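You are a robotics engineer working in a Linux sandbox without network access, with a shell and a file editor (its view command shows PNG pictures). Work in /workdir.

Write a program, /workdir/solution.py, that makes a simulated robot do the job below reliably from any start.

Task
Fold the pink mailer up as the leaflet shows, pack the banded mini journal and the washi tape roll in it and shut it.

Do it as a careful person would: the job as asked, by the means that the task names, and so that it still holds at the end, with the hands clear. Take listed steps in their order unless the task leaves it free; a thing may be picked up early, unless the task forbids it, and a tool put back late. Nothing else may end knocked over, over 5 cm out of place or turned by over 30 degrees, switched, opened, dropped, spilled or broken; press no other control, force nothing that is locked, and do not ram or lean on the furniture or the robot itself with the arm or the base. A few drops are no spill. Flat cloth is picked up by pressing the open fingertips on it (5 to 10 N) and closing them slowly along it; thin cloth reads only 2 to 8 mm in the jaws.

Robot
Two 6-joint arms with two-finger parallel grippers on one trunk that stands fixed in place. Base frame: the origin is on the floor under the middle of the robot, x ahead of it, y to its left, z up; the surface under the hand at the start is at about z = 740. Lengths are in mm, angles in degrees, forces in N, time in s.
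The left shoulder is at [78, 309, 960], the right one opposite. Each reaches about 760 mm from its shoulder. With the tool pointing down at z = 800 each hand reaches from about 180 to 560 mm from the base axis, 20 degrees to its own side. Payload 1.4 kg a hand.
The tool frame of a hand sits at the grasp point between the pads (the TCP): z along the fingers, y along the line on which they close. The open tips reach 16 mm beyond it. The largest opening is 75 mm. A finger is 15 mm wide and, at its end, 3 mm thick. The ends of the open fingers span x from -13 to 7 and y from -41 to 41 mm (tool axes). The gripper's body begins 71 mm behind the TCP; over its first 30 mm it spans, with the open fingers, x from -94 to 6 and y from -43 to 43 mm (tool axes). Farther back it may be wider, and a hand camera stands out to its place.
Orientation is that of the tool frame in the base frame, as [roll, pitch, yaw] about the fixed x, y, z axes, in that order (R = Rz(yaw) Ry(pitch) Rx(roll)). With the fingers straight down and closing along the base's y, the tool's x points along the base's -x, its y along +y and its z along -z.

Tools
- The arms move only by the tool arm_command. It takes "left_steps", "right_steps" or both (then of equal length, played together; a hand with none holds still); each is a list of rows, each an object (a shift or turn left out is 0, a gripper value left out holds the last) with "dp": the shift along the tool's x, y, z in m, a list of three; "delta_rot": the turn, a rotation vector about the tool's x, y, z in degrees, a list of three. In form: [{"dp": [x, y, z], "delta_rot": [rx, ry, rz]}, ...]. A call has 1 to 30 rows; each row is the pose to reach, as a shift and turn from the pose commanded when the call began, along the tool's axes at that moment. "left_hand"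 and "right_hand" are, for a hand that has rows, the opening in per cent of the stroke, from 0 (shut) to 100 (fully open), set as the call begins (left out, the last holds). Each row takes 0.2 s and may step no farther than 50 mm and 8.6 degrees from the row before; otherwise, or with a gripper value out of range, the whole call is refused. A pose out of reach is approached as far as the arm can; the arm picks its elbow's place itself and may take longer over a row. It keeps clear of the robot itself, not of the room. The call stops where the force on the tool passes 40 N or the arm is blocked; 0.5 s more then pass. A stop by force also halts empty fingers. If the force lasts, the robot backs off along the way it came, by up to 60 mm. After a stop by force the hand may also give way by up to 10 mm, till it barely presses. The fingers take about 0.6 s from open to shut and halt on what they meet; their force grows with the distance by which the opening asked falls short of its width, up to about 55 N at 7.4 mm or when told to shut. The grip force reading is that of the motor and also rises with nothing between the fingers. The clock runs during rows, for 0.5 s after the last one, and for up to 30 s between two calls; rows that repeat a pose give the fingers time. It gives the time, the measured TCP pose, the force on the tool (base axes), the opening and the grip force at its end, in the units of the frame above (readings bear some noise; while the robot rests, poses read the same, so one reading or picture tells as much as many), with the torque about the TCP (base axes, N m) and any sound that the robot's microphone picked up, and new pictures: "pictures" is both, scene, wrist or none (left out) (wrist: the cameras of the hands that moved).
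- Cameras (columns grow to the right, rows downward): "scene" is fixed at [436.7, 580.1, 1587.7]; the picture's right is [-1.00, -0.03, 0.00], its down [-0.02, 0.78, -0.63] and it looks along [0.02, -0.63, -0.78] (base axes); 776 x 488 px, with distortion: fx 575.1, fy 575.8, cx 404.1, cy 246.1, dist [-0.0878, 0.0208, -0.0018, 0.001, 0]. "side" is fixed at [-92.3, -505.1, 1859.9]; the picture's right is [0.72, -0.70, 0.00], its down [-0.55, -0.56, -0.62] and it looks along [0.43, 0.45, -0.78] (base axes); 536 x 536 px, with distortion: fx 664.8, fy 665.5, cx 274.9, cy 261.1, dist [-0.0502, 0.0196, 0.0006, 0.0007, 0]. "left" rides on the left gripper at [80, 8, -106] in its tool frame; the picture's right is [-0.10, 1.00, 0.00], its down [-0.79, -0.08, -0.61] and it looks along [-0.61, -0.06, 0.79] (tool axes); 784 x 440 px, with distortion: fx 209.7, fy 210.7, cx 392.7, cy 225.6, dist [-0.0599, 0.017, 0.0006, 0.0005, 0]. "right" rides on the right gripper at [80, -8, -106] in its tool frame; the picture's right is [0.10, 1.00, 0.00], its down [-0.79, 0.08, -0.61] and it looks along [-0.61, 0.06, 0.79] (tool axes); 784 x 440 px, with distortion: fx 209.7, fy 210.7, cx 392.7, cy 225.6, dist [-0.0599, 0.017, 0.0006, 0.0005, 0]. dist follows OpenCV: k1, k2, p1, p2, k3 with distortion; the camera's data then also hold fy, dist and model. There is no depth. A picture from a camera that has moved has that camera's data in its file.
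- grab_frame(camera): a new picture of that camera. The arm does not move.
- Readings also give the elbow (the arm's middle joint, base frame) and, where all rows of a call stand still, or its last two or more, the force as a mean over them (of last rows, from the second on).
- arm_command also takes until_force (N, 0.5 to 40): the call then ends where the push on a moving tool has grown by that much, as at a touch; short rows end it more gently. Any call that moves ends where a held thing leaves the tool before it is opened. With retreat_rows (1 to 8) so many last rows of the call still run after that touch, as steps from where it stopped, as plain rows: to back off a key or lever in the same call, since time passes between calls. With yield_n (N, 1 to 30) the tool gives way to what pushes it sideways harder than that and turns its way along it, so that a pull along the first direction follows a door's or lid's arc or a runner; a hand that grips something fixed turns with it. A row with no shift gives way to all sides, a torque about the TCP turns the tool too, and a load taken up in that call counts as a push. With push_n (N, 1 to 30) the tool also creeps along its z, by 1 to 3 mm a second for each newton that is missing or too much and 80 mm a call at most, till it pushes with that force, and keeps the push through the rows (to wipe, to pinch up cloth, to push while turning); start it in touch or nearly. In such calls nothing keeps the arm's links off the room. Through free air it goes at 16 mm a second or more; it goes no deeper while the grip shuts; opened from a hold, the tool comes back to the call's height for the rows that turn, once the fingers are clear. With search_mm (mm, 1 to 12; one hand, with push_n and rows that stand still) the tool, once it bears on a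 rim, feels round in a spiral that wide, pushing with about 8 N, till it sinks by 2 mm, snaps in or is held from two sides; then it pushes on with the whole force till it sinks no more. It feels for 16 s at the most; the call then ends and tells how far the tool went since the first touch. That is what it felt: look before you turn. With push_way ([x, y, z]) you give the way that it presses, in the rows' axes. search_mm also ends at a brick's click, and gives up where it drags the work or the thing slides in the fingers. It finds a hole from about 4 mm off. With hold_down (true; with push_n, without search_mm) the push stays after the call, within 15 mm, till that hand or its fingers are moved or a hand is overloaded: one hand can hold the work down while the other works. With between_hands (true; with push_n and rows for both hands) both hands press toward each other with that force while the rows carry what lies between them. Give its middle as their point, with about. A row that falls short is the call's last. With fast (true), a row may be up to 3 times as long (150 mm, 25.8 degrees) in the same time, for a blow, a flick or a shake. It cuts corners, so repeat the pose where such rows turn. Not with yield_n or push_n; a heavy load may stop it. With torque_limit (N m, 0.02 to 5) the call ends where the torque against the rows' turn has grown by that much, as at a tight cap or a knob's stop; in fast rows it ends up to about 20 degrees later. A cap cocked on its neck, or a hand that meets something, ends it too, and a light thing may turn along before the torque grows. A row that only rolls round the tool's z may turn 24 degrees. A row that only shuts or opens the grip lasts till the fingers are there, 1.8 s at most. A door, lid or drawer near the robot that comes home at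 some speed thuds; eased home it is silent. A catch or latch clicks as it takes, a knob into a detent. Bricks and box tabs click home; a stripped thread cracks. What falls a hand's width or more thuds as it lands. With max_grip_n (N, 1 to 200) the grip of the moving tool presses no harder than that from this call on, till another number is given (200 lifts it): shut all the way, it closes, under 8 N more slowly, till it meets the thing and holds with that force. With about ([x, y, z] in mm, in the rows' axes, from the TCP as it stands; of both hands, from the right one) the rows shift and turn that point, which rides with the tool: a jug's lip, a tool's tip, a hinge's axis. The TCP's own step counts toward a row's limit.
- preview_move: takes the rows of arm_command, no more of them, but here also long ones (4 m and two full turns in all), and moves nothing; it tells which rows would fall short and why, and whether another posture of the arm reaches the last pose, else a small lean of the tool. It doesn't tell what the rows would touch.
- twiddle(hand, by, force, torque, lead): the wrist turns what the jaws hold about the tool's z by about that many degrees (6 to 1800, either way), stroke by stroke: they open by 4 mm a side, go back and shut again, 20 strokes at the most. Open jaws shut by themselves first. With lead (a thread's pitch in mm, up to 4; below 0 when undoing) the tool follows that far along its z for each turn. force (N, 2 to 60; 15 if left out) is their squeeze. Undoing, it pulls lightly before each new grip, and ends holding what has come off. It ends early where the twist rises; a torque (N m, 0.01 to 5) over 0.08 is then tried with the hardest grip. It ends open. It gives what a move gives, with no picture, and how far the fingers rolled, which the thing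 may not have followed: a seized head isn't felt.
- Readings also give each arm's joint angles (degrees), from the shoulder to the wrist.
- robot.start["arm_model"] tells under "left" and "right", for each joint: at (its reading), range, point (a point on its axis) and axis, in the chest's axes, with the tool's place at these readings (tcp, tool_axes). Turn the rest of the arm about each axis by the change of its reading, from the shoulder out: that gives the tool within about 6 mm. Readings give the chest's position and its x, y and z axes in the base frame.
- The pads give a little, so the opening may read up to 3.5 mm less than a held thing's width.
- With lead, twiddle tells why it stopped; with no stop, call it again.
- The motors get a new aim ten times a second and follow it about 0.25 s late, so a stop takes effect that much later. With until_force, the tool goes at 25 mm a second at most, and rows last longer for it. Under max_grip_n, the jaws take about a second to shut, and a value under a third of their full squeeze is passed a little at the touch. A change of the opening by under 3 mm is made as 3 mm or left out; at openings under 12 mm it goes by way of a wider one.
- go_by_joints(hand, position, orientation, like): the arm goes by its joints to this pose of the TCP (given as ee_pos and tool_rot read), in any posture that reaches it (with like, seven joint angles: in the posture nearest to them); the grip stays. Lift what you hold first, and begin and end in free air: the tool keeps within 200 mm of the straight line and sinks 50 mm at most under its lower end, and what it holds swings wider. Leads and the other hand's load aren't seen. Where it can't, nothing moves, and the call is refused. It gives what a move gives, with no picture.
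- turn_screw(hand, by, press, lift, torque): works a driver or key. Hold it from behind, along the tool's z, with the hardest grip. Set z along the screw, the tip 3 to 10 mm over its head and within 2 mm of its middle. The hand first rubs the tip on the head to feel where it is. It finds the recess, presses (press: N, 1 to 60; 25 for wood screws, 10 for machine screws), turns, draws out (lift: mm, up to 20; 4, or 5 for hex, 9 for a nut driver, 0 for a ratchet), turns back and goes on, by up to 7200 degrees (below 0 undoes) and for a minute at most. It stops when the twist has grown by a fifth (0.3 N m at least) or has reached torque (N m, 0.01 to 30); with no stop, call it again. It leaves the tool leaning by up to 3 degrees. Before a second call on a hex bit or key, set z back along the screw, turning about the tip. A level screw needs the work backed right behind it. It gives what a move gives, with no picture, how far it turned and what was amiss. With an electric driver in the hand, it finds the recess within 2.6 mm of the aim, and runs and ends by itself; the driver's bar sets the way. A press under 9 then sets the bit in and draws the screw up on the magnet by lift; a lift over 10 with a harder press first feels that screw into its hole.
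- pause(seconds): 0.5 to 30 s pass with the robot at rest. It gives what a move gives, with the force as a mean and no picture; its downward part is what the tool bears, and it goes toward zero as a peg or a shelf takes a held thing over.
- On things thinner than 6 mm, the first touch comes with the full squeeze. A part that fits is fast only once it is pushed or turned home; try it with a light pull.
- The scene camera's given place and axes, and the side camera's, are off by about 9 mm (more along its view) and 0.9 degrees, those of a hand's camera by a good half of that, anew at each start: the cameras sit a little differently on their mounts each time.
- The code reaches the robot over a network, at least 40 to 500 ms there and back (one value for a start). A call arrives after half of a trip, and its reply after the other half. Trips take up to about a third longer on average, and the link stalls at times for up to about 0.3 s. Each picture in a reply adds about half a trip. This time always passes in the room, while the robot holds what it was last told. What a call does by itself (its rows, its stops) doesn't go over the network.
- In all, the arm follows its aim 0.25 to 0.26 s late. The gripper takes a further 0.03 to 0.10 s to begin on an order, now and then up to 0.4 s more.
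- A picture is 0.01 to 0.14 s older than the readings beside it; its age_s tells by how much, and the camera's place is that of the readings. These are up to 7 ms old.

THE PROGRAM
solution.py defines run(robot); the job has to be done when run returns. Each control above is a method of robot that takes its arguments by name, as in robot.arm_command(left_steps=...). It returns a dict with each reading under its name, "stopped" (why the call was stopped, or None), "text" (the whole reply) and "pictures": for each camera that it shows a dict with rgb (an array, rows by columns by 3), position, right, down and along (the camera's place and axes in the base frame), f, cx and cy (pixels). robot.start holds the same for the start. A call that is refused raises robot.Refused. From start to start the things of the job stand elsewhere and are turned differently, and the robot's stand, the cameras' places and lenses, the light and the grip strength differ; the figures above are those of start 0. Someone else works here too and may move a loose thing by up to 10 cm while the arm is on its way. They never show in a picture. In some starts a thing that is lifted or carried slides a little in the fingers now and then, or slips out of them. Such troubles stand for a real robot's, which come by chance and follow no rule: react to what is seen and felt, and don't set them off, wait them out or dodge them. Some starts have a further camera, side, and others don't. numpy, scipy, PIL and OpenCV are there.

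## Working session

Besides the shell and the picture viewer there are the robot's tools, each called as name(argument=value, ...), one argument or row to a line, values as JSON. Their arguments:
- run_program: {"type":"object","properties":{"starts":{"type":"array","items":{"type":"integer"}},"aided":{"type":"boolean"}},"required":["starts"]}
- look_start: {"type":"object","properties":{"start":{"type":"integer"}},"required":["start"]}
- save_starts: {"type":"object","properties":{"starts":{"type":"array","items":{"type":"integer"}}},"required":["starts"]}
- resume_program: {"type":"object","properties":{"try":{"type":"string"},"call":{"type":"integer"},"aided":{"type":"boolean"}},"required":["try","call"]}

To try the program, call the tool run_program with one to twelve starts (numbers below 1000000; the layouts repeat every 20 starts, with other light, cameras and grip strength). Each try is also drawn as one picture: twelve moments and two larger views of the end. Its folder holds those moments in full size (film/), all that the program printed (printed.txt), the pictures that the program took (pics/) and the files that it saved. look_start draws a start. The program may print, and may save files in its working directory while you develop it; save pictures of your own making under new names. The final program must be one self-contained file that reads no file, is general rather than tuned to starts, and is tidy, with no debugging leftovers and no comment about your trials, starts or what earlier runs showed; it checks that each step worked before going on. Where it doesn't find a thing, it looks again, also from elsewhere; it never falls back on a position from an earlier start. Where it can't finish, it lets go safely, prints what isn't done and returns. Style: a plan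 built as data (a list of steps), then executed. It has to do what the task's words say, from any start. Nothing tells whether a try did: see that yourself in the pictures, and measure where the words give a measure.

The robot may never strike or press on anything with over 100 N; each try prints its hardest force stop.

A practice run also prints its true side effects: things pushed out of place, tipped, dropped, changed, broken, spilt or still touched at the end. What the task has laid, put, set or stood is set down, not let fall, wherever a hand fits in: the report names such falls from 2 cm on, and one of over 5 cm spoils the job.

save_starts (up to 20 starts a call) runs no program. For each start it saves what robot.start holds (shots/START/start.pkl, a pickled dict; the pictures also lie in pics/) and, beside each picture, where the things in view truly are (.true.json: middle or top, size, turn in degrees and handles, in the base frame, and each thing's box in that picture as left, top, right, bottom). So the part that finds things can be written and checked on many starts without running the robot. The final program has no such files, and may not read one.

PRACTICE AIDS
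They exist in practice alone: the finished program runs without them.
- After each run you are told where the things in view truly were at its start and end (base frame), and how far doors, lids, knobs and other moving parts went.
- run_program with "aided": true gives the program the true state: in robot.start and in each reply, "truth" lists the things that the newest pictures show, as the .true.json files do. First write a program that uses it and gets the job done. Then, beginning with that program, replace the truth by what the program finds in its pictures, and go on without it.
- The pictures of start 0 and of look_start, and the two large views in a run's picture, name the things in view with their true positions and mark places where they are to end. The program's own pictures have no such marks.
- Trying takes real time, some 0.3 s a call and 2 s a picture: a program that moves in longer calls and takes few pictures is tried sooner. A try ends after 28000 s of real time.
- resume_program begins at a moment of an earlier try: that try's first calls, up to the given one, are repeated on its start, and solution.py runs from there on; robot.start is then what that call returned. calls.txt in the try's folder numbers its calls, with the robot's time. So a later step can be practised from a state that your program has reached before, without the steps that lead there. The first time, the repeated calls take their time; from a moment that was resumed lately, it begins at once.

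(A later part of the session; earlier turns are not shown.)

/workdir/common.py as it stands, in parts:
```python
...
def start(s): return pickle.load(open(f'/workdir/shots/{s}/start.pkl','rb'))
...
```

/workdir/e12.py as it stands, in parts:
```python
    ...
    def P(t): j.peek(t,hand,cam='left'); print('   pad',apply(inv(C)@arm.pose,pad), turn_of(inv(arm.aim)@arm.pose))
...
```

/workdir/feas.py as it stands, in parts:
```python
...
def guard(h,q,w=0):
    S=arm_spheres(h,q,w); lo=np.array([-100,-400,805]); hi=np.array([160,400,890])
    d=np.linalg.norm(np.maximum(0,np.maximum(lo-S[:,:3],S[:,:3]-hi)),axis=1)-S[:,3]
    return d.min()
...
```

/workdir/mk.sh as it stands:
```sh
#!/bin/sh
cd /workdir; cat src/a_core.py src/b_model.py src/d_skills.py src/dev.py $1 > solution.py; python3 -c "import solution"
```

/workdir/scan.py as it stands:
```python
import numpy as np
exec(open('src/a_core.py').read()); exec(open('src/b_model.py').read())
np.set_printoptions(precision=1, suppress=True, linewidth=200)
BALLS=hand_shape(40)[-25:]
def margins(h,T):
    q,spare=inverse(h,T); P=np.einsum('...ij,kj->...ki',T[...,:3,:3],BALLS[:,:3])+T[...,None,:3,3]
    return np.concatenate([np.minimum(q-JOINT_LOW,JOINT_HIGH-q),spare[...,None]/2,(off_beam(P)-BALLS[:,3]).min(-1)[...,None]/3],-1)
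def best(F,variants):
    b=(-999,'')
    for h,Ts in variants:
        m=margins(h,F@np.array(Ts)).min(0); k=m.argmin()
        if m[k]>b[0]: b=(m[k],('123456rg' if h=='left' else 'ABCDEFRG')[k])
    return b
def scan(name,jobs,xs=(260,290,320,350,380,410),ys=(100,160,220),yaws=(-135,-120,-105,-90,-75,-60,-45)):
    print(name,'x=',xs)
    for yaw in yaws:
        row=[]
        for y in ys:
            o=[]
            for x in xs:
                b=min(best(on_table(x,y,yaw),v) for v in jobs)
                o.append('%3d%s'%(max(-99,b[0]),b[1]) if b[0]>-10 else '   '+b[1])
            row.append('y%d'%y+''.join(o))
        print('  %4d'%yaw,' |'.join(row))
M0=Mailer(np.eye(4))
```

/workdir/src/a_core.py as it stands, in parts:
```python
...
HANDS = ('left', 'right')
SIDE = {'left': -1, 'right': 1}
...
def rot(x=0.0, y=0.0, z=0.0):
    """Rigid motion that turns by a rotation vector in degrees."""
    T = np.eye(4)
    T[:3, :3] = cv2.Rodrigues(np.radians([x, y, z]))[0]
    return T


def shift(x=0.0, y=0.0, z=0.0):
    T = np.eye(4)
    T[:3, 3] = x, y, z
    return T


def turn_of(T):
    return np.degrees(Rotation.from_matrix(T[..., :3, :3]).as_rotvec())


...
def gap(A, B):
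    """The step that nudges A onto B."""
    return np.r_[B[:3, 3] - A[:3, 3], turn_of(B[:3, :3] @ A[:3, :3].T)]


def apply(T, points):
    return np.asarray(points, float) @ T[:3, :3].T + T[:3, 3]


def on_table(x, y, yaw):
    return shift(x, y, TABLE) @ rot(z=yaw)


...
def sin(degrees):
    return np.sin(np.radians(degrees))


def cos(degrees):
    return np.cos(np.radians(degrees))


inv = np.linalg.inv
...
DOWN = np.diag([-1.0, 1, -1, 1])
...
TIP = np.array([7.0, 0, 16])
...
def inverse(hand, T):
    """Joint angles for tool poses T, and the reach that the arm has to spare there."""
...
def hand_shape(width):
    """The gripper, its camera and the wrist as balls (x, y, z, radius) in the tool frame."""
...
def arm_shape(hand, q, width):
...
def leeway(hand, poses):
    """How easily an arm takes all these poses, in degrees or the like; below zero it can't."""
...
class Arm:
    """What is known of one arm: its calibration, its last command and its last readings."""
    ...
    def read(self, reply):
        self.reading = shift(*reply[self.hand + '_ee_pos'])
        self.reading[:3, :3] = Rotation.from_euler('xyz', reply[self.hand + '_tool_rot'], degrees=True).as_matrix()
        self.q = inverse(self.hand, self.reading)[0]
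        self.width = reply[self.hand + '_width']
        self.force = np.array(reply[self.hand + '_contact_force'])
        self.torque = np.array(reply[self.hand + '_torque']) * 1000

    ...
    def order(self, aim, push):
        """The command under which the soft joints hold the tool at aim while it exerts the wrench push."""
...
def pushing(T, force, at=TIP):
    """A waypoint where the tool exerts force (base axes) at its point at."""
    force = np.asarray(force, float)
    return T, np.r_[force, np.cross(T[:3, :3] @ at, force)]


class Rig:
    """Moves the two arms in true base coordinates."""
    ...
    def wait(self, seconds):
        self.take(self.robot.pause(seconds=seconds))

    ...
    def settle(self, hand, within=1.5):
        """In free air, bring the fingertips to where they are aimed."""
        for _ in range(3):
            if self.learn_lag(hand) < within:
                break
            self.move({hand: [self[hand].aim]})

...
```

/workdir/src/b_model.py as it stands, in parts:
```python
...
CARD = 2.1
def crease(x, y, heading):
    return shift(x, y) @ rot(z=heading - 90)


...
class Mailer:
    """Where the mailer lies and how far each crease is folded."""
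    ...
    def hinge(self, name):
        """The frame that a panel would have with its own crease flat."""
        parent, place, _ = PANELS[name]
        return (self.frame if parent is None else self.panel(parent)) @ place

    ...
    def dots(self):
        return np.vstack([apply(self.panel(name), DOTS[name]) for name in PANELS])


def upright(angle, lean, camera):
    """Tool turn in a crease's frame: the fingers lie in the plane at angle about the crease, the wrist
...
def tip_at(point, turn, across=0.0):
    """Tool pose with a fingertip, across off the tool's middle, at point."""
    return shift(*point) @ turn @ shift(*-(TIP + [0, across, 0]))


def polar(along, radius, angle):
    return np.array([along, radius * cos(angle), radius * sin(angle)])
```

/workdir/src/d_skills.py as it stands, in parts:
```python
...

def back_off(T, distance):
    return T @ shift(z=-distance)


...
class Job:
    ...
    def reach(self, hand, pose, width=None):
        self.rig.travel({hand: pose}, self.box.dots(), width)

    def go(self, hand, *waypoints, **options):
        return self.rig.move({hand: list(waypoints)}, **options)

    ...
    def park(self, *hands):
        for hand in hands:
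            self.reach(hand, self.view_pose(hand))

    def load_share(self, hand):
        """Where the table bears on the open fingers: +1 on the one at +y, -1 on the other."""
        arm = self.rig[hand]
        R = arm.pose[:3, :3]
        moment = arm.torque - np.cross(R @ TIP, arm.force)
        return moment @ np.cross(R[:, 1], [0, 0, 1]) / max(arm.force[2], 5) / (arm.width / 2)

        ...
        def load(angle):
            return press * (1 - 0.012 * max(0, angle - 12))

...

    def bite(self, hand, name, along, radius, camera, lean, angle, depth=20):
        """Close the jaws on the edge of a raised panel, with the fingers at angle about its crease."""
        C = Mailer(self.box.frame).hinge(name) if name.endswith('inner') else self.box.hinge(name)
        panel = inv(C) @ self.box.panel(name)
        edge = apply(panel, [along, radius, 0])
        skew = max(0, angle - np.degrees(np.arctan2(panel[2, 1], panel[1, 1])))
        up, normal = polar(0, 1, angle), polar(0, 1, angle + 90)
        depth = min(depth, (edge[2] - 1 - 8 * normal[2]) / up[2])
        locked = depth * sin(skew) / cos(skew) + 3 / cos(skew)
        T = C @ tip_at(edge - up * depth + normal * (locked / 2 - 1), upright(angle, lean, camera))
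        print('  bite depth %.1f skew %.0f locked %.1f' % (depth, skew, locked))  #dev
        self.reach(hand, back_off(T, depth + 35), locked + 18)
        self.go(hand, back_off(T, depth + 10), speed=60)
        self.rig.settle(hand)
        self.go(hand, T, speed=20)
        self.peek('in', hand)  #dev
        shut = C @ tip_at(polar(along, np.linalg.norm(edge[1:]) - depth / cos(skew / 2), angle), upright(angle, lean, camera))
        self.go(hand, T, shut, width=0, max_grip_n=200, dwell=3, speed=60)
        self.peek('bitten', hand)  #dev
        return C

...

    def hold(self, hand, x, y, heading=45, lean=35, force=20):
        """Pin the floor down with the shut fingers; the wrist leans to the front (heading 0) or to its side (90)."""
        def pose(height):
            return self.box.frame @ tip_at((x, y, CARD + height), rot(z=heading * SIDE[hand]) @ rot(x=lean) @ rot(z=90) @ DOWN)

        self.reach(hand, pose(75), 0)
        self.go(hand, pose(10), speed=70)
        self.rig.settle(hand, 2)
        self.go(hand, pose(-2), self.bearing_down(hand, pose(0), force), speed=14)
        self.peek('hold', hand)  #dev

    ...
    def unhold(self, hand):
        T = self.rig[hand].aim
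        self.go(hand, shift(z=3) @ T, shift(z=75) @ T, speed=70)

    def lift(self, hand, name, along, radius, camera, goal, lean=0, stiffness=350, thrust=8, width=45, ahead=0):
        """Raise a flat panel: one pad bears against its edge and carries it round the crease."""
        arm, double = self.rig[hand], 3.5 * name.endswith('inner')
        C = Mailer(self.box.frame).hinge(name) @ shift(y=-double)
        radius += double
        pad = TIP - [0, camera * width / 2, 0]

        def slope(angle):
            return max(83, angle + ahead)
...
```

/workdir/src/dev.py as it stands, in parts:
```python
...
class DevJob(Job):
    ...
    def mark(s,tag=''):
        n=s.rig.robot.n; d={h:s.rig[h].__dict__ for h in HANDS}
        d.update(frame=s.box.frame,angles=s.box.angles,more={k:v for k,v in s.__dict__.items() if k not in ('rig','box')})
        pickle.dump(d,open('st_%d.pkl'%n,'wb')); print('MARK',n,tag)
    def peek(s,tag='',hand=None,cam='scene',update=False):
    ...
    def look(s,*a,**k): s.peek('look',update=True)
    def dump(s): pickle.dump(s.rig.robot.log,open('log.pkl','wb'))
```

resume_program(
  try="034_start0",
  call=38,
  aided=true,
)

```text
start 0: the program ran to its end; ended at 97 s after 22 calls; force stops 0; side effects: mailer is still touched; mailer left back ear is still touched; picture: runs/036_start0/film.png
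truly, at the start (base frame, mm): pink mailer middle [390.0, 70.0, 741.0], turned -108.0 degrees; banded mini journal middle [508.0, -229.0, 752.0], turned -5.0 degrees; pink mailer inside top [394.0, 69.0, 743.0], turned -108.0 degrees; washi tape roll middle [495.0, -323.0, 752.0], turned 171.0 degrees; order board middle [503.0, -269.0, 742.0], turned -9.0 degrees; pink mailer right inner wall middle [333.0, -102.0, 741.0], turned to -0.0 degrees (shut 90.0, open 0.0); pink mailer right wall top middle [343.0, -72.0, 741.0], turned to -0.0 degrees (shut 90.0, open 0.0); pink mailer right back ear middle [431.0, -57.0, 741.0], turned to 0.0 degrees (shut 90.0, open 0.0); pink mailer right outer wall middle [353.0, -42.0, 741.0], turned to -0.0 degrees (shut 90.0, open 0.0); pink mailer right lid wing middle [511.0, -73.0, 741.0], turned to 0.0 degrees (shut 90.0, open 0.0); pink mailer right front ear middle [281.0, -7.0, 741.0], turned to -0.0 degrees (shut 90.0, open 0.0); pink mailer left front ear middle [349.0, 197.0, 741.0], turned to -0.0 degrees (shut 90.0, open 0.0); pink mailer back wall middle [467.0, 45.0, 741.0], turned to -0.0 degrees (shut 90.0, open 0.0); pink mailer left inner wall middle [447.0, 242.0, 741.0], turned to -0.0 degrees (shut 90.0, open 0.0); pink mailer lid middle [542.0, 20.0, 741.0], turned to -0.0 degrees (shut 90.0, open 0.0); pink mailer left wall top middle [437.0, 212.0, 741.0], turned to -0.0 degrees (shut 90.0, open 0.0)
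truly, at the end (base frame, mm): pink mailer middle [357.0, 170.0, 741.0], turned -88.0 degrees; banded mini journal middle [508.0, -229.0, 752.0], turned -5.0 degrees; pink mailer inside top [361.0, 170.0, 743.0], turned -88.0 degrees; washi tape roll middle [495.0, -323.0, 752.0], turned 171.0 degrees; pink mailer left back ear middle [432.0, 279.0, 741.0], turned to 0.0 degrees (shut 90.0, open 0.0); pink mailer front wall middle [277.0, 167.0, 742.0], turned to 0.2 degrees (shut 90.0, open 0.0); pink mailer left lid wing middle [513.0, 273.0, 742.0], turned to 0.1 degrees (shut 90.0, open 0.0); pink mailer left outer wall middle [353.0, 287.0, 742.0], turned to 0.5 degrees (shut 90.0, open 0.0); pink mailer back wall middle [437.0, 172.0, 741.0], turned to -0.0 degrees (shut 90.0, open 0.0); pink mailer left wall top middle [352.0, 319.0, 742.0], turned to 6.9 degrees (shut 90.0, open 0.0); pink mailer right outer wall middle [360.0, 52.0, 742.0], turned to 0.2 degrees (shut 90.0, open 0.0); pink mailer right front ear middle [281.0, 60.0, 742.0], turned to 0.1 degrees (shut 90.0, open 0.0); pink mailer lid middle [516.0, 175.0, 742.0], turned to 0.0 degrees (shut 90.0, open 0.0); pink mailer left inner wall middle [351.0, 348.0, 754.0], turned to 16.8 degrees (shut 90.0, open 0.0); pink mailer left front ear middle [274.0, 274.0, 742.0], turned to 0.1 degrees (shut 90.0, open 0.0); pink mailer right back ear middle [439.0, 65.0, 742.0], turned to 0.2 degrees (shut 90.0, open 0.0)
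truly, parts that move: pink mailer right inner wall turns from 90 (shut) to 0 (open) degrees: -0 at the start, -0 to -0 on the way, 0 at the end; pink mailer right wall top turns from 90 (shut) to 0 (open) degrees: -0 at the start, -0 to -0 on the way, 0 at the end; pink mailer right back ear turns from 90 (shut) to 0 (open) degrees: 0 at the start, 0 to 0.2 on the way, 0.2 at the end; pink mailer right outer wall turns from 90 (shut) to 0 (open) degrees: -0 at the start, -0 to 0.2 on the way, 0.2 at the end; pink mailer right lid wing turns from 90 (shut) to 0 (open) degrees: 0 at the start, 0 to 0 on the way, 0 at the end; pink mailer right front ear turns from 90 (shut) to 0 (open) degrees: -0 at the start, -0 to 0.1 on the way, 0.1 at the end; pink mailer left front ear turns from 90 (shut) to 0 (open) degrees: -0 at the start, -0 to 0.1 on the way, 0.1 at the end; pink mailer back wall turns from 90 (shut) to 0 (open) degrees: -0 at the start, -0 to -0 on the way, -0 at the end
45 !! left hand out of reach, approached as far as the arm can: row 11 (row 11: the arm would meet the other arm; short by 8.0 mm and 2.0 degrees)
46 thrust moved [-0. -2.  1.] | err [0. 0. 0.] F [-1.2  7.9  2. ] w 36.8
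   pad [-99.3  43.   -4.7] [-0. -0.  0.]
MARK 46 
47 !! left hand out of reach, approached as far as the arm can: row 1 (row 1: the arm would meet the other arm; short by 11.0 mm and 2.0 degrees)
48 a 4 moved [-0. -2.  1.] | err [0. 0. 0.] F [-1.   7.   1.8] w 36.8
   pad [-99.8  42.7  -5. ] [-0. -0. -0.]
49 !! left hand out of reach, approached as far as the arm can: row 1 (row 1: the arm would meet the other arm; short by 12.0 mm and 2.0 degrees)
50 a 8 moved [-0. -2.  1.] | err [0. 0. 0.] F [-1.7  8.8  3.3] w 36.8
   pad [-99.9  42.6  -5. ] [ 0. -0.  0.]
51 !! left hand out of reach, approached as far as the arm can: row 1 (row 1: the arm would meet the other arm; short by 12.0 mm and 3.0 degrees)
52 a 12 moved [-0. -2.  1.] | err [0. 0. 0.] F [-1.7  7.8  1.9] w 36.8
   pad [-99.9  42.5  -5. ] [ 0. -0. -0.]
53 !! left hand out of reach, approached as far as the arm can: row 1 (row 1: the arm would meet the other arm; short by 12.0 mm and 3.0 degrees)
54 a 17 moved [-0. -2.  1.] | err [0. 0. 0.] F [-0.3  7.7  2.4] w 36.8
   pad [-100.1   42.4   -5.1] [-0. -0.  0.]
55 !! left hand out of reach, approached as far as the arm can: row 1 (row 1: the arm would meet the other arm; short by 12.0 mm and 3.0 degrees)
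56 a 23 moved [-1. -2.  1.] | err [0. 0. 0.] F [-1.5  8.3  3. ] w 36.8
   pad [-100.1   42.4   -5.1] [-0. -0.  0.]
57 !! left hand out of reach, approached as far as the arm can: row 1 (row 1: the arm would meet the other arm; short by 12.0 mm and 2.0 degrees)
58 a 30 moved [-1. -2.  1.] | err [0. 0. 0.] F [-0.7  8.   2.3] w 36.8
   pad [-100.2   42.3   -5.1] [ 0.  0. -0.]
59 !! left hand out of reach, approached as far as the arm can: row 1 (row 1: the arm would meet the other arm; short by 10.0 mm and 2.0 degrees)
60 a 38 moved [-1. -2.  1.] | err [0. 0. 0.] F [0.3 8.5 2.7] w 36.8
   pad [-100.2   42.2   -5.1] [-0.  0. -0.]
```

```bash
cd /workdir && head -c 1500 runs/017_start0/printed.txt; grep -n "preview" -A6 runs/017_start0/solution.py | tail -30 | cut -c1-220
```

```text
{'stopped': None, 'text': "left hand would fall short: row 2 (row 2: the arm would meet the robot's body; short by 111.0 mm and 0.0 degrees; no clear posture reaches the last pose from here)", 'left hand would fall short': "row 2 (row 2: the arm would meet the robot's body; short by 111.0 mm and 0.0 degrees; no clear posture reaches the last pose from here)", 'pictures': {}}
cam in 0 680 left hand would fall short: row 2 (row 2: the arm would meet the robot's body; short by 227.0 mm and 0.0 degrees; no clear posture reaches the last pose from here)
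cam in 0 760 left hand would fall short: row 2 (row 2: the arm would meet the robot's body; short by 213.0 mm and 0.0 degrees; no clear posture reaches the last pose from here)
cam in 0 800 left hand would fall short: row 2 (row 2: the arm would meet the robot's body; short by 130.0 mm and 0.0 degrees; no clear posture reaches the last pose from here)
cam in 0 850 left hand would fall short: row 2 (row 2: the arm would meet the robot's body; short by 130.0 mm and 0.0 degrees; no clear posture reaches the last pose from here)
cam in 0 900 left hand would fall short: row 2 (row 2: the arm would meet the robot's body; short by 47.0 mm and 0.0 degrees; no clear posture reaches the last pose from here; it does with the tool turned by [-21.
cam in 0 950 left hand would fall short: row 2 (row 2: the arm would meet the robot's body; short by 47.0 mm and 0.0 degrees; no clear posture reaches the last pose from here; it does with the tool tu177:        return robot.preview_move(**{h+'_steps':rows})
178-    R=DOWN
179-    r=pv('left',[pose([300,100,800],R),pose([60,100,800],R)]); print(r)
180-    for name,R in (('cam in',DOWN),('cam left',rv([0,0,-90])@DOWN)):
181-      for y in (0,300):
182-        for z in (680,760,800,850,900,950):
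183-            r=pv('left',[pose([330,y,z],R),pose([40,y,z],R)]); print(name,y,z,[v for k,v in r.items() if 'text'==k][0][:200].replace('\n',' | '))
```

```bash
cd /workdir && cat > e13.py <<'EOF'
import re
def run(robot):
    r=Rig(robot); rng=np.random.default_rng(0); out=[]
    def row(h,T):
        D=inv(r[h].command)@T; return {'dp':(D[:3,3]/1000).tolist(),'delta_rot':turn_of(D).tolist()}
    def rnd(h):
        s=SIDE[h]; lean=rng.uniform(0,45); hd=rng.uniform(0,120)*s
        return rot(z=-90)@rot(z=hd)@rot(x=lean)@rot(z=-hd)@rot(z=90+rng.uniform(-120,120))@DOWN
    while len(out)<350:
        p=np.array([rng.uniform(290,430),rng.uniform(80,200),rng.uniform(760,800)])
        TR=tip_at(p,rnd('right')); d=np.array([rng.uniform(-.7,.7),1,0]); d/=np.linalg.norm(d); RL=rnd('left'); z=rng.uniform(-30,30)
        TL=[tip_at(p+d*k+[0,0,z],RL) for k in (330,250,210,170,130,90,50,10)]
        if leeway('right',[TR])<6 or leeway('left',TL)<6: continue
        up=shift(0,-100,100)@TR
        Ls=[shift(z=100)@TL[0],TL[0]]+TL[1:]; Rs=[up,TR]+[TR]*7
        try: t=robot.preview_move(left_steps=[row('left',T) for T in Ls],right_steps=[row('right',T) for T in Rs])['text']
        except robot.Refused as e: t='REF '+str(e)
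        out.append((TR,Ls,t))
        if len(out)<4: print(t[:700])
    pickle.dump(out,open('guard.pkl','wb'))
EOF
./mk.sh e13.py
```

```text
(no output)
```

run_program(
  starts=[0],
  aided=true,
)

```text
start 0: the program ran to its end; ended at 125 s after 350 calls; force stops 0; side effects: none; picture: runs/037_start0/film.png
truly, at the start (base frame, mm): pink mailer middle [390.0, 70.0, 741.0], turned -108.0 degrees; banded mini journal middle [508.0, -229.0, 752.0], turned -5.0 degrees; pink mailer inside top [394.0, 69.0, 743.0], turned -108.0 degrees; washi tape roll middle [495.0, -323.0, 752.0], turned 171.0 degrees; order board middle [503.0, -269.0, 742.0], turned -9.0 degrees; pink mailer right inner wall middle [333.0, -102.0, 741.0], turned to -0.0 degrees (shut 90.0, open 0.0); pink mailer right wall top middle [343.0, -72.0, 741.0], turned to -0.0 degrees (shut 90.0, open 0.0); pink mailer right back ear middle [431.0, -57.0, 741.0], turned to 0.0 degrees (shut 90.0, open 0.0); pink mailer right outer wall middle [353.0, -42.0, 741.0], turned to -0.0 degrees (shut 90.0, open 0.0); pink mailer right lid wing middle [511.0, -73.0, 741.0], turned to 0.0 degrees (shut 90.0, open 0.0); pink mailer right front ear middle [281.0, -7.0, 741.0], turned to -0.0 degrees (shut 90.0, open 0.0); pink mailer left front ear middle [349.0, 197.0, 741.0], turned to -0.0 degrees (shut 90.0, open 0.0); pink mailer back wall middle [467.0, 45.0, 741.0], turned to -0.0 degrees (shut 90.0, open 0.0); pink mailer left inner wall middle [447.0, 242.0, 741.0], turned to -0.0 degrees (shut 90.0, open 0.0); pink mailer lid middle [542.0, 20.0, 741.0], turned to -0.0 degrees (shut 90.0, open 0.0); pink mailer left wall top middle [437.0, 212.0, 741.0], turned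 to -0.0 degrees (shut 90.0, open 0.0)
truly, at the end (base frame, mm): pink mailer middle [390.0, 70.0, 741.0], turned -108.0 degrees; banded mini journal middle [508.0, -229.0, 752.0], turned -5.0 degrees; pink mailer inside top [394.0, 69.0, 743.0], turned -108.0 degrees; washi tape roll middle [495.0, -323.0, 752.0], turned 171.0 degrees; order board middle [503.0, -269.0, 742.0], turned -9.0 degrees; pink mailer right inner wall middle [333.0, -102.0, 741.0], turned to -0.0 degrees (shut 90.0, open 0.0); pink mailer right wall top middle [343.0, -72.0, 741.0], turned to -0.0 degrees (shut 90.0, open 0.0); pink mailer right back ear middle [431.0, -57.0, 741.0], turned to 0.0 degrees (shut 90.0, open 0.0); pink mailer right outer wall middle [353.0, -42.0, 741.0], turned to -0.0 degrees (shut 90.0, open 0.0); pink mailer right lid wing middle [511.0, -73.0, 741.0], turned to 0.0 degrees (shut 90.0, open 0.0); pink mailer right front ear middle [281.0, -7.0, 741.0], turned to -0.0 degrees (shut 90.0, open 0.0); pink mailer left front ear middle [349.0, 197.0, 741.0], turned to -0.0 degrees (shut 90.0, open 0.0); pink mailer back wall middle [467.0, 45.0, 741.0], turned to -0.0 degrees (shut 90.0, open 0.0); pink mailer left inner wall middle [447.0, 242.0, 741.0], turned to -0.0 degrees (shut 90.0, open 0.0); pink mailer lid middle [542.0, 20.0, 741.0], turned to -0.0 degrees (shut 90.0, open 0.0); pink mailer left wall top middle [437.0, 212.0, 741.0], turned to -0.0 degrees (shut 90.0, open 0.0)
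truly, parts that move: pink mailer right inner wall turns from 90 (shut) to 0 (open) degrees: -0 at the start, -0 to -0 on the way, -0 at the end; pink mailer right wall top turns from 90 (shut) to 0 (open) degrees: -0 at the start, -0 to -0 on the way, -0 at the end; pink mailer right back ear turns from 90 (shut) to 0 (open) degrees: 0 at the start, 0 to 0 on the way, 0 at the end; pink mailer right outer wall turns from 90 (shut) to 0 (open) degrees: -0 at the start, -0 to -0 on the way, -0 at the end; pink mailer right lid wing turns from 90 (shut) to 0 (open) degrees: 0 at the start, 0 to 0 on the way, 0 at the end; pink mailer right front ear turns from 90 (shut) to 0 (open) degrees: -0 at the start, -0 to -0 on the way, -0 at the end; pink mailer left front ear turns from 90 (shut) to 0 (open) degrees: -0 at the start, -0 to -0 on the way, -0 at the end; pink mailer back wall turns from 90 (shut) to 0 (open) degrees: -0 at the start, -0 to -0 on the way, -0 at the end
left hand would fall short: row 9 (row 9: the arm would meet the other arm; short by 26.0 mm and 0.0 degrees; another posture of the arm reaches the last pose)
left hand would fall short: row 8, 9 (row 8: the arm would meet the other arm; short by 4.0 mm and 0.0 degrees; another posture of the arm reaches the last pose)
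left hand would fall short: row 8, 9 (row 8: the arm would meet the other arm; short by 38.0 mm and 0.0 degrees; another posture of the arm reaches the last pose)
```

```bash
cd /workdir && cat > g1.py <<'EOF'
from scan import *
import pickle,re,collections
D=pickle.load(open('runs/037_start0/guard.pkl','rb')); S=[]
for TR,Ls,t in D:
    m=re.match(r"left hand would fall short: row [\d, ]+\(row (\d): the arm would meet the other arm; short by ([\d.]+) mm",t)
    if not m or 'right hand' in t or int(m[1])<3: continue
    k=int(m[1])-1; d=Ls[k-1][:3,3]-Ls[k][:3,3]; d/=np.linalg.norm(d)
    S.append((shift(*d*float(m[2]))@Ls[k],TR,d,float(m[2])))
print(len(S), np.histogram([s[3] for s in S],bins=range(0,46,3))[0])
names=['f']*(len(hand_shape(75))-24)+['b']*16+['s']*5+['c','w1','w2','m1','m2']+['a']*6
res=collections.defaultdict(list)
for TL,TR,d,_ in S:
    A=arm_shape('left',inverse('left',TL)[0],75); B=arm_shape('right',inverse('right',TR)[0],75)
    G=np.linalg.norm(A[:,None,:3]-B[:,:3],axis=2)-A[:,None,3]-B[:,3]; i,k=np.unravel_index(G.argmin(),G.shape)
    res[tuple(sorted((names[i],names[k])))].append(G.min())
for k,v in sorted(res.items()): print(k,len(v),np.percentile(v,[0,25,50,75,100]))
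pickle.dump(S,open('guardS.pkl','wb'))
EOF
python3 g1.py
```

```text
179 [ 0  9 17 10 16 15 11 14 16 11 17  9 10 11 13]
('a', 'm2') 1 [9.6 9.6 9.6 9.6 9.6]
('b', 'b') 28 [-28.2 -23.8 -21.6 -15.4  -8.2]
('b', 'c') 3 [-24.2 -22.9 -21.6 -20.8 -19.9]
('b', 'f') 67 [-23.  -19.5 -17.2 -14.8   2.1]
('b', 's') 2 [-21.6 -20.  -18.4 -16.8 -15.2]
('b', 'w1') 1 [-17.8 -17.8 -17.8 -17.8 -17.8]
('c', 'c') 1 [-11.8 -11.8 -11.8 -11.8 -11.8]
('c', 'f') 1 [-1. -1. -1. -1. -1.]
('c', 'm1') 4 [-10.4  -9.7  -9.3  -8.   -4.9]
('c', 'm2') 4 [-14.7  -9.7  -5.8  -3.2  -2.2]
('c', 'w1') 16 [-41.4 -29.6 -25.6 -22.2 -13.7]
('c', 'w2') 3 [-16.7 -15.7 -14.6 -10.3  -6.1]
('f', 'f') 29 [-17.6 -13.4 -12.2 -10.1   1.1]
('f', 'w1') 6 [-32.3 -26.3 -20.9 -20.8 -15.6]
('m1', 'm2') 3 [-15.5 -13.5 -11.5  -5.5   0.5]
('m2', 'm2') 6 [-4.8 -2.1 -1.   0.   8.9]
('m2', 'w2') 4 [-10.5  -7.7  -2.4   2.5   4.4]
```

```bash
cd /workdir && cat >> scan.py <<'EOF'
import pickle,itertools
_st=pickle.load(open('shots/0/start.pkl','rb')); ARM={h:Arm(h,_st) for h in HANDS}
def cmd(h,T,F=(0,0,0),at=TIP): return ARM[h].order(*pushing(T,F,at))
def apart(TL,TR,wl=0,wr=0):
    A=arm_shape('left',inverse('left',TL)[0],wl); B=arm_shape('right',inverse('right',TR)[0],wr)
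    return (np.linalg.norm(A[:,None,:3]-B[:,:3],axis=2)-A[:,None,3]-B[:,3]).min()
def holder(h,X,Y,heading,lean,spin=0): return tip_at((X,Y,CARD),rot(z=heading*SIDE[h])@rot(x=lean)@rot(z=90+spin*SIDE[h])@DOWN)
def bear(h,T,force):
    out=T[:3,3]-[60,-300*SIDE[h],T[2,3]]
    for sl in np.arange(0,.21,.04):
        p=np.array([0,0,-force])+out/np.linalg.norm(out)*sl*force; tr=np.linalg.norm(gap(T,cmd(h,T,p))[:3])
        if tr<100: break
    p=p*min(1,100/tr); return cmd(h,T,p),p
def room(T,w,M,skip=0):
    b=hand_shape(w); b=b[b[:,2]<16-skip]; P=apply(T,b[:,:3]); return min((cKDTree(M.dots()).query(P)[0]-b[:,3]).min(),(P[:,2]-M.frame[2,3]-b[:,3]).min())
EOF
cat > s5.py <<'EOF'
from scan import *
def lpath(F,cam,lean,w,H=11):
    C=F@M0.hinge('back'); pad=TIP-[0,cam*w/2,0]; o=[]
    for a,h,v in ((0,H,-2.5),(25,H,2.5),(45,H*.7,3.5),(70,H*.3,5)):
        T=C@tip_at(polar(-99,52,a),upright(max(83,a+30),lean,cam),pad[1])
        o+=[cmd('left',T,C[:3,:3]@(polar(0,v,a+90)-polar(0,h,a)),pad)]
    return o+[C@tip_at(polar(-110,32,68),upright(68,-25,1))]
for cam,ll in ((1,6),(-1,15),(-1,30)):
  res=[]
  Fs=[on_table(350,y,-90) for y in (140,220)]; Ls=[lpath(F,cam,ll,24) for F in Fs]
  print('cam',cam,ll,[int(leeway('left',L)) for L in Ls])
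  for X,Y,hd,ln,sp in itertools.product((-20,0,20),(-35,0,30),(45,75,105),(25,35,45),(-40,0,40)):
    m=[]
    for F,L in zip(Fs,Ls):
        T=F@holder('right',X,Y,hd,ln,sp); lw=leeway('right',[T])
        if lw<5: m=None; break
        c,p=bear('right',T,22); m.append((min(lw,leeway('right',[c])),min(apart(t,c,24,0) for t in L),-p[2]))
    if m: m=np.min(m,0); res.append((min(m[0],m[1]+5),X,Y,hd,ln,sp,m))
  for X in (-20,0,20):
    for r in sorted([r for r in res if r[1]==X],key=lambda r:-r[0])[:2]: print(r[1:])
EOF
time python3 s5.py
```

```text
cam 1 6 [19, 11]
(-20, -35, 105, 45, 40, array([18. , 17.6, 13.4]))
(-20, 0, 75, 45, 40, array([22.4, 12.2, 12.1]))
(0, 30, 75, 45, -40, array([30. , 29.9, 13.3]))
(0, 0, 105, 45, 40, array([28.8, 29.7, 13.7]))
(20, 30, 75, 45, 0, array([40.4, 32.9, 13.6]))
(20, 0, 75, 45, 0, array([35.2, 33.6, 14. ]))
cam -1 15 [19, 11]
(-20, 0, 105, 45, 40, array([29.2, 30. , 13.1]))
(-20, 0, 75, 45, 0, array([32.3, 21.4, 12.9]))
(0, 0, 75, 45, 0, array([35.7, 41.2, 13.4]))
(0, 30, 75, 45, 0, array([32.4, 36.9, 13.1]))
(20, 30, 75, 45, 0, array([40.4, 53.3, 13.6]))
(20, 0, 75, 45, 0, array([35.2, 61.3, 14. ]))
cam -1 30 [19, 11]
(-20, 0, 75, 45, 0, array([32.3, 35.1, 12.9]))
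(-20, 30, 75, 45, 40, array([32. , 34.6, 11.7]))
(0, 0, 75, 45, 0, array([35.7, 56. , 13.4]))
(0, 30, 75, 45, 0, array([32.4, 56.9, 13.1]))
(20, 30, 75, 45, 0, array([40.4, 77.8, 13.6]))
(20, 0, 75, 45, 0, array([35.2, 76.8, 14. ]))
real	0m10.525s
user	0m10.708s
sys	0m0.020s
```

```bash
cd /workdir && cat > s6.py <<'EOF'
from scan import *
def liftposes(name,along,rad,cam,lean,w=24,goal=62):
    C=M0.hinge(name); pad=TIP-[0,cam*w/2,0]
    return [C@tip_at(polar(along,rad,a)+(0,0,z),upright(max(83,a+25),lean,cam),pad[1]) for a,z in ((0,0),(0,35),(30,0),(goal,0))]
def biteposes(name,along,cam,lean,angles,rad=37):
    C=M0.hinge(name); return [C@tip_at(polar(along,rad,a),upright(a,lean,cam)) for a in angles]+[C@tip_at(polar(along,rad+45,angles[0]-15),upright(angles[0],lean,cam))]
kw=dict(xs=(290,310,330,350,370,390),ys=(100,160,220),yaws=(-110,-100,-90,-80))
if __name__=='__main__':
  scan('R back lift',[[('right',liftposes('back',99,55,1,l)) for l in (10,20,30,40)]],**kw)
  scan('R front lift',[[('right',liftposes('front',-40,57,-1,l)) for l in (10,20,30,40)]],**kw)
  scan('R front bite',[[('right',biteposes('front',-40,-1,l,(60,90,115,140))) for l in (10,20,30,40)]],**kw)
  scan('R inner lift',[[('right',liftposes('right inner',a,57,c,l)) for l in (10,20,30) for a,c in ((25,1),(-25,-1))]],**kw)
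EOF
python3 s6.py
```

```text
R back lift x= (290, 310, 330, 350, 370, 390)
  -110 y100 37G 43D 47G 51G 58G 57E |y160 36R 40G 45G 51G 56G 57R |y220 34G 38G 43R 50G 49R 41R
  -100 y100 44G 50G 56G 54E 53E 49R |y160 43G 50G 55G 54R 45R 36R |y220 42G 49G 45R 37R 29R 21R
   -90 y100 51G 51E 50E 45R 35R 26R |y160 51G 49R 40R 32R 23R 14R |y220 39R 32R 24R 16R  7R  0R
   -80 y100 49E 40R 31R 22R 13R  3R |y160 35R 26R 18R  9R  0R -8R |y220 17R  9R  1R -6R   R   R
R front lift x= (290, 310, 330, 350, 370, 390)
  -110 y100 -6G -6G  0G  6G 12G 19G |y160 -6G -6G  0G  6G 11G 18G |y220 -6G -6G -1G  4G 10G 17G
  -100 y100 -6G -3G  3G 10G 16G 23G |y160 -6G -3G  3G 10G 16R 22G |y220 -6G -3G  2G  9G 14G 20G
   -90 y100 -5G -1G  4G 11G 18G 24G |y160 -5G -1G  4G 11G 18G 24G |y220 -5G -1G  4G 11G 17G 24G
   -80 y100 -5G  0G  7G 13G 20G 27G |y160 -5G  0G  7G 13G 20G 27G |y220 -5G  0G  7G 13G 20G 27G
R front bite x= (290, 310, 330, 350, 370, 390)
  -110 y100 -7G -6G -6G -6G -2G  4G |y160 -7G -6G -6G -6G -2G  4G |y220 -7G -7G -6G -6G -2G  2G
  -100 y100 -7G -7G -5G -5G -1G  3G |y160 -7G -7G -5G -5G -2G  3G |y220 -7G -7G -5G -5G -2G -4R
   -90 y100 -7G -7G -5G -5G  0G -3R |y160 -7G -7G -5G -5G -5R   R |y220 -9G -7G -5G   R   R   R
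   -80 y100 -7G -5G -5G   D   R   R |y160 -8G -5G   R   R   R   R |y220   R   R   R   R   R   R
R inner lift x= (290, 310, 330, 350, 370, 390)
  -110 y100  0F  3G  1F -1F  0G  6G |y160  3G  5F  9F  6F  3F  6G |y220  7F 10G 10G 12F  9F  7F
  -100 y100 -6G -6G -3G  3G  9G 16G |y160 -1F -4F -3G  3G  9G 16G |y220  4F  1F  0F  3G  9G 16G
   -90 y100 -5G  1G  8G 14G 21G 28G |y160 -5G  1G  8G 14G 21G 28G |y220 -5G  1G  8G 14G 21G 28G
   -80 y100  7G 13G 19G 26G 32G 39G |y160  7G 13G 19G 26G 32G 39G |y220  7G 13G 19G 26G 29R 32G
```

```bash
cd /workdir && cat > s5.py <<'EOF'
from scan import *
def path(h,F,name,along,cam,lean,w,prof,ahead):
    C=F@M0.hinge(name); pad=TIP-[0,cam*w/2,0]; o=[]
    for a,r,H,v in prof:
        T=C@tip_at(polar(along,r,a),upright(max(83,min(a+ahead,95)),lean,cam),pad[1])
        o+=[T,cmd(h,T,C[:3,:3]@(polar(0,v,a+90)-polar(0,H,a)),pad)]
    return o
Fs=[on_table(350,y,-93) for y in (130,220)]
def search(Rs,w,M,Xs,Ys):
  res=[]; print([int(leeway('right',L)) for L in Rs])
  for X,Y,hd,ln,sp in itertools.product(Xs,Ys,(45,70,95,120),(15,25,35),(-80,-40,0,40)):
    m=[]; rm=min(room(holder('left',X,Y,hd,ln,sp),0,Mailer(np.eye(4),{**M0.angles,**a}),skip=12) for a in M)
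    if rm<5: continue
    for F,L in zip(Fs,Rs):
        T=F@holder('left',X,Y,hd,ln,sp); lw=leeway('left',[T])
        if lw<5: m=None; break
        c,p=bear('left',T,26); m.append((min(lw,leeway('left',[c])),min(apart(b,t,0,w) for t,b in zip(L,[T,c]*9)),-p[2],np.linalg.norm(p[:2])))
    if m: m=np.min(m,0); res.append((min(m[0],m[1]+5,15)+m[2]-m[3],X,Y,hd,ln,sp,m,int(rm)))
  for X in Xs:
    for r in sorted([r for r in res if r[1]==X],key=lambda r:-r[0])[:2]: print(r[1:])
print('front')
search([path('right',F,'front',-55,-1,32,28,((0,55,11,-2.5),(25,55,11,2.5),(60,50,5,4),(90,44,0,6),(115,44,0,8),(140,44,0,10)),0) for F in Fs],28,[{'front':140}],(-50,-30,-10),(15,35))
print('back')
search([path('right',F,'back',99,1,25,28,((0,53,11,-2.5),(25,53,11,2.5),(45,52,7,4),(70,50,3,5)),25) for F in Fs],28,[{'front':86,'back':70}],(-20,0,20),(-20,5))
EOF
time python3 s5.py
```

```text
front
[11, 11]
(-50, 15, 45, 15, -40, array([19.4, 17. , 26. ,  0. ]), 14)
(-50, 15, 70, 15, -80, array([26.7, 29.7, 26. ,  0. ]), 14)
(-30, 15, 70, 15, -80, array([25.9, 11. , 26. ,  0. ]), 14)
(-30, 15, 70, 25, -80, array([21.8, 28.1, 26. ,  0. ]), 13)
(-10, 15, 70, 35, -80, array([17.6, 28. , 26. ,  0. ]), 11)
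(-10, 15, 95, 35, -80, array([38. , 24.2, 26. ,  0. ]), 10)
back
[27, 0]
(-20, -20, 70, 35, 0, array([15.8, 20.6, 26. ,  0. ]), 7)
(-20, -20, 95, 35, -40, array([35.5, 17.9, 26. ,  0. ]), 12)
(0, -20, 70, 35, 0, array([17.3, 10.9, 26. ,  0. ]), 7)
(0, 5, 70, 25, 40, array([16.5, 12.1, 26. ,  0. ]), 13)
(20, 5, 70, 35, 40, array([16.4, 18.3, 26. ,  2.1]), 8)
(20, -20, 45, 15, -80, array([ 8.1, 20.3, 26. ,  0. ]), 11)
real	0m9.018s
user	0m9.179s
sys	0m0.043s
```

```bash
cd /workdir && python3 - <<'EOF'
s=open('src/d_skills.py').read()
a=s.index("    def load_share("); b=s.index("    def bite(")
open('src/old_pry.py','w').write(s[a:b]); s=s[:a]+s[b:]
s=s[:s.index("    def lift(")]
s=s.replace("heading=45, lean=35, force=20):","heading=45, lean=35, spin=0, force=20):")
s=s.replace("""            return self.box.frame @ tip_at((x, y, CARD + height), rot(z=heading * SIDE[hand]) @ rot(x=lean) @ rot(z=90) @ DOWN)
""","""            return self.box.frame @ tip_at((x, y, CARD + height), leaning(hand, heading, lean, spin))
""")
s=s.replace("def back_off(T",'''def leaning(hand, heading, lean, spin=0):
    """Tool turn in the mailer's frame: the wrist leans to the front (heading 0) or to the hand's own side (90);
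    the camera is on that side, turned further by spin."""
    return rot(z=heading * SIDE[hand]) @ rot(x=lean) @ rot(z=90 + spin * SIDE[hand]) @ DOWN


class Lever:
    """A panel, and one finger of a hand that works on its free edge."""

    def __init__(self, box, name, along, radius, camera, lean, width=28):
        twin = name.endswith('inner')
        self.frame = Mailer(box.frame).hinge(name) @ shift(y=-3.5 * twin)
        panel = inv(self.frame) @ box.panel(name)
        edge = apply(panel, [along, radius, 0])
        self.along, self.camera, self.lean, self.width = along, camera, lean, width
        self.radius, self.angle = np.hypot(*edge[1:]), np.degrees(np.arctan2(edge[2], edge[1]))
        self.stiffness, self.elastic = (130, 20) if twin else (350, 10)
        self.pad = TIP - [0, camera * width / 2, 0]

    def edge(self, angle, beyond=0):
        return polar(self.along, self.radius + beyond, angle)

    def spring(self, angle):
        """The force across its edge that holds the panel at angle."""
        bend = min(angle - self.angle, 0.55 * self.elastic + 0.45 * angle)
        return self.stiffness * np.radians(max(0, bend)) / self.radius

    def finger(self, point, force=(0, 0, 0), slope=83):
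        T = self.frame @ tip_at(point, upright(slope, self.lean, self.camera), self.pad[1])
        return pushing(T, self.frame[:3, :3] @ force, self.pad)

    def felt(self, arm):
        return apply(inv(self.frame) @ arm.pose, self.pad)


def back_off(T''',1)
s+='''    def nick(self, hand, lever, thrust=9.5, goal=42):
        """Start a flat panel up: a fingertip bears against its edge and carries it round the crease."""
        arm, start = self.rig[hand], lever.angle
        foot = lever.edge(start) * (1, 1, 0)
        self.reach(hand, lever.finger(foot + (0, 5, 35))[0], lever.width)
        self.go(hand, lever.finger(foot + (0, 5, 12)), speed=50)
        self.rig.settle(hand, 1)
        self.go(hand, lever.finger(foot + (0, 5, -3)), lever.finger(foot + (0, 5, -1), (0, 0, -3)),
                lever.finger(foot + (0, 0, -1), (0, -2, -3)), lever.finger(foot + (0, 0, -1), (0, -thrust, -2.5)), speed=14)
        self.peek('thrust', hand)  #dev
        give = lever.felt(arm)[1] - foot[1]
        if give > -18:
            give = min(give, 0) * 1.2
            path = [lever.finger(lever.edge(a, give), polar(0, lever.spring(a) + 1, a + 90) - polar(0, thrust, a))
                    for a in np.linspace(start, goal, 6)[1:]]
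            self.go(hand, lever.finger(foot + (0, give, -1), (0, -thrust, -2)), *path, speed=30)
            self.peek('nicked', hand)  #dev
        self.go(hand, lever.finger(lever.edge(goal, 3)), lever.finger(lever.edge(goal, 3) + (0, 5, 15)), speed=60)

    def push_over(self, hand, lever, goal, stay=0, sunk=10, tilt=95):
        """Get one finger behind a panel that stands a little up, and push it round its crease to goal."""
        arm, start = self.rig[hand], lever.angle
        sunk = min(sunk, lever.edge(start)[2] - 1)

        def slope(angle):
            return np.clip(angle + 25, 83, tilt)

        def tip(angle):
            return lever.edge(angle) - polar(0, sunk, max(angle, slope(angle))) + polar(0, CARD / 2, angle - 90)

        def bearing(angle, lead):
            across = lever.spring(angle) * lever.radius / np.linalg.norm(tip(angle)[1:])
            skew = np.clip(slope(angle) - angle, 0, 65)
            force = polar(0, across, angle + 90) - polar(0, across * sin(skew) / cos(skew) + skew / 40, angle)
            return lever.finger(tip(angle) + polar(0, lead, angle + 90), force, slope(angle))

        behind = tip(start) + (0, 5, 0)
        self.reach(hand, lever.finger(behind + (0, 3, sunk + 25), slope=slope(start))[0], lever.width)
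        self.go(hand, lever.finger(behind + (0, 1, sunk + 8), slope=slope(start)), speed=50)
        self.rig.settle(hand, 1)
        self.go(hand, lever.finger(behind, slope=slope(start)), bearing(start, 0), speed=25)
        last, lead = start, 2
        for angle in list(np.linspace(start, goal, 2 + int((goal - start) / 45))[1:]) + [goal] * 2:
            self.go(hand, *[bearing(a, lead) for a in np.linspace(last, angle, 2 + int((angle - last) / 10))[1:]], speed=40)
            self.peek('pushed %d lead %.0f' % (angle, lead), hand)  #dev
            short = (tip(angle) - lever.felt(arm)) @ polar(0, 1, angle + 90) + 0.6 * lever.spring(angle)
            last, lead = angle, np.clip(lead + 0.9 * short, -5, 20)
            if angle == goal and short < 2:
                break
        if stay:
            self.rig.wait(stay)
        rest = 0.6 * (goal - lever.elastic)
        lever.angle = rest
        away = tip(rest) + polar(0, 4, slope(rest) - 90)
        self.go(hand, *[bearing(a, 0) for a in np.linspace(goal, rest, 5)[1:]], lever.finger(away, slope=slope(rest)),
                lever.finger(away + polar(0, sunk + 25, slope(rest)), slope=slope(rest)), speed=60)
'''
open('src/d_skills.py','w').write(s)
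EOF
cat > e12.py <<'EOF'
def run(robot):
    j=DevJob(robot,('031_start0',33)); r=j.rig
    j.hold('left',-15,20,85,33,-80,force=26); j.mark()
    j.nick('right',Lever(j.box,'front',-55,57.5,-1,30)); j.look(); j.mark()
    j.push_over('right',Lever(j.box,'front',-55,57.5,-1,30),140,stay=30); j.look(); j.mark()
    j.unhold('left'); j.park('right'); j.hold('left',10,0,75,33,30,force=26)
    j.nick('right',Lever(j.box,'back',97,55.3,1,30)); j.look(); j.mark()
    j.push_over('right',Lever(j.box,'back',97,55.3,1,30),70,stay=3); j.look(); j.mark()
    j.dump()
EOF
./mk.sh e12.py
```

```text
(no output)
```

resume_program(
  try="031_start0",
  call=33,
  aided=true,
)

```text
start 0: the program crashed; ended at 156 s after 39 calls; force stops 1, the hardest at 40 N; side effects: mailer is still touched; picture: runs/038_start0/film.png
truly, at the start (base frame, mm): pink mailer middle [390.0, 70.0, 741.0], turned -108.0 degrees; banded mini journal middle [508.0, -229.0, 752.0], turned -5.0 degrees; pink mailer inside top [394.0, 69.0, 743.0], turned -108.0 degrees; washi tape roll middle [495.0, -323.0, 752.0], turned 171.0 degrees; order board middle [503.0, -269.0, 742.0], turned -9.0 degrees; pink mailer right inner wall middle [333.0, -102.0, 741.0], turned to -0.0 degrees (shut 90.0, open 0.0); pink mailer right wall top middle [343.0, -72.0, 741.0], turned to -0.0 degrees (shut 90.0, open 0.0); pink mailer right back ear middle [431.0, -57.0, 741.0], turned to 0.0 degrees (shut 90.0, open 0.0); pink mailer right outer wall middle [353.0, -42.0, 741.0], turned to -0.0 degrees (shut 90.0, open 0.0); pink mailer right lid wing middle [511.0, -73.0, 741.0], turned to 0.0 degrees (shut 90.0, open 0.0); pink mailer right front ear middle [281.0, -7.0, 741.0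], turned to -0.0 degrees (shut 90.0, open 0.0); pink mailer left front ear middle [349.0, 197.0, 741.0], turned to -0.0 degrees (shut 90.0, open 0.0); pink mailer back wall middle [467.0, 45.0, 741.0], turned to -0.0 degrees (shut 90.0, open 0.0); pink mailer left inner wall middle [447.0, 242.0, 741.0], turned to -0.0 degrees (shut 90.0, open 0.0); pink mailer lid middle [542.0, 20.0, 741.0], turned to -0.0 degrees (shut 90.0, open 0.0); pink mailer left wall top middle [437.0, 212.0, 741.0], turned to -0.0 degrees (shut 90.0, open 0.0)
truly, at the end (base frame, mm): pink mailer middle [371.0, 168.0, 741.0], turned -83.0 degrees; banded mini journal middle [508.0, -229.0, 752.0], turned -5.0 degrees; pink mailer inside top [375.0, 168.0, 743.0], turned -83.0 degrees; washi tape roll middle [495.0, -323.0, 752.0], turned 171.0 degrees; pink mailer front wall middle [292.0, 157.0, 742.0], turned to 1.0 degrees (shut 90.0, open 0.0); pink mailer back wall middle [451.0, 178.0, 742.0], turned to 0.0 degrees (shut 90.0, open 0.0); pink mailer right front ear middle [307.0, 51.0, 742.0], turned to 0.1 degrees (shut 90.0, open 0.0); pink mailer right outer wall middle [387.0, 51.0, 742.0], turned to 0.0 degrees (shut 90.0, open 0.0); pink mailer left front ear middle [279.0, 264.0, 742.0], turned to 0.7 degrees (shut 90.0, open 0.0); pink mailer left outer wall middle [356.0, 284.0, 742.0], turned to 0.2 degrees (shut 90.0, open 0.0); pink mailer right wall top middle [391.0, 19.0, 742.0], turned to -0.0 degrees (shut 90.0, open 0.0); pink mailer right back ear middle [464.0, 71.0, 742.0], turned to 0.4 degrees (shut 90.0, open 0.0); pink mailer left back ear middle [436.0, 284.0, 742.0], turned to 0.4 degrees (shut 90.0, open 0.0); pink mailer left wall top middle [352.0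, 316.0, 742.0], turned to 6.5 degrees (shut 90.0, open 0.0); pink mailer right inner wall middle [395.0, -12.0, 742.0], turned to -0.0 degrees (shut 90.0, open 0.0); pink mailer left inner wall middle [348.0, 345.0, 754.0], turned to 16.4 degrees (shut 90.0, open 0.0)
truly, parts that move: pink mailer right inner wall turns from 90 (shut) to 0 (open) degrees: -0 at the start, -0 to -0 on the way, -0 at the end; pink mailer right wall top turns from 90 (shut) to 0 (open) degrees: -0 at the start, -0.1 to -0 on the way, -0 at the end; pink mailer right back ear turns from 90 (shut) to 0 (open) degrees: 0 at the start, 0 to 0.4 on the way, 0.4 at the end; pink mailer right outer wall turns from 90 (shut) to 0 (open) degrees: -0 at the start, -0 to 0.2 on the way, 0 at the end; pink mailer right lid wing turns from 90 (shut) to 0 (open) degrees: 0 at the start, 0 to 0.1 on the way, 0.1 at the end; pink mailer right front ear turns from 90 (shut) to 0 (open) degrees: -0 at the start, -0 to 0.1 on the way, 0.1 at the end; pink mailer left front ear turns from 90 (shut) to 0 (open) degrees: -0 at the start, -0 to 0.8 on the way, 0.7 at the end; pink mailer back wall turns from 90 (shut) to 0 (open) degrees: -0 at the start, -0 to 0.1 on the way, 0 at the end
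37 hold | err [-4.  -1.4 -7.3] F [ 0.2  0.2 24.6] w 0.0
MARK 37 
44 thrust | err [4.7 4.3 1.1] F [ 3.8 -9.8  1.9] w 28.7
45 STOP stopped in row 3 (left hand): the force on the tool passed its limit a
46 nicked moved [0.1 7.  3. ] | err [0. 0. 0.] F [-0.3  0.3  2.7] w 28.1
48 look lt=7 moved [0.1 7.  3. ]
MARK 48 
54 pushed 35 lead 2 moved [1.4 5.9 3. ] | err [-1.5 29.5  5.7] F [ 2.3 -2.2 -0.2] w 28.1
56 pushed 70 lead -5 moved [1.4 5.9 3. ] | err [-2.3 33.9  6.9] F [ 2.8 -2.9  0. ] w 28.1
58 pushed 105 lead -5 moved [1.3 4.9 3. ] | err [-0.4 39.1  7. ] F [ 2.8 -4.5  0.2] w 28.1
60 pushed 140 lead -5 moved [1.3 4.9 3. ] | err [ 11.8  29.9 -12.1] F [ 4.8 -6.1  0.8] w 28.1
63 look lt=6 moved [1.3 4.9 3. ]
MARK 63 
72 hold | err [  0.5 -28.9  -0.3] F [ 0.5 -0.2  6.6] w 0.0
Traceback (most recent call last):
  File "solution.py", line 656, in run
    j.nick('right',Lever(j.box,'back',97,55.3,1,30)); j.look(); j.mark()
    ~~~~~~^^^^^^^^^^^^^^^^^^^^^^^^^^^^^^^^^^^^^^^^^^
  File "solution.py", line 542, in nick
    self.reach(hand, lever.finger(foot + (0, 5, 35))[0], lever.width)
    ~~~~~~~~~~^^^^^^^^^^^^^^^^^^^^^^^^^^^^^^^^^^^^^^^^^^^^^^^^^^^^^^^
  File "solution.py", line 462, in reach
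    self.rig.travel({hand: pose}, self.box.dots(), width)
    ~~~~~~~~~~~~~~~^^^^^^^^^^^^^^^^^^^^^^^^^^^^^^^^^^^^^^
  File "solution.py", line 303, in travel
    raise Trouble('the %s hand cannot reach its place' % hand)
<run_path>.Trouble: the right hand cannot reach its place
```

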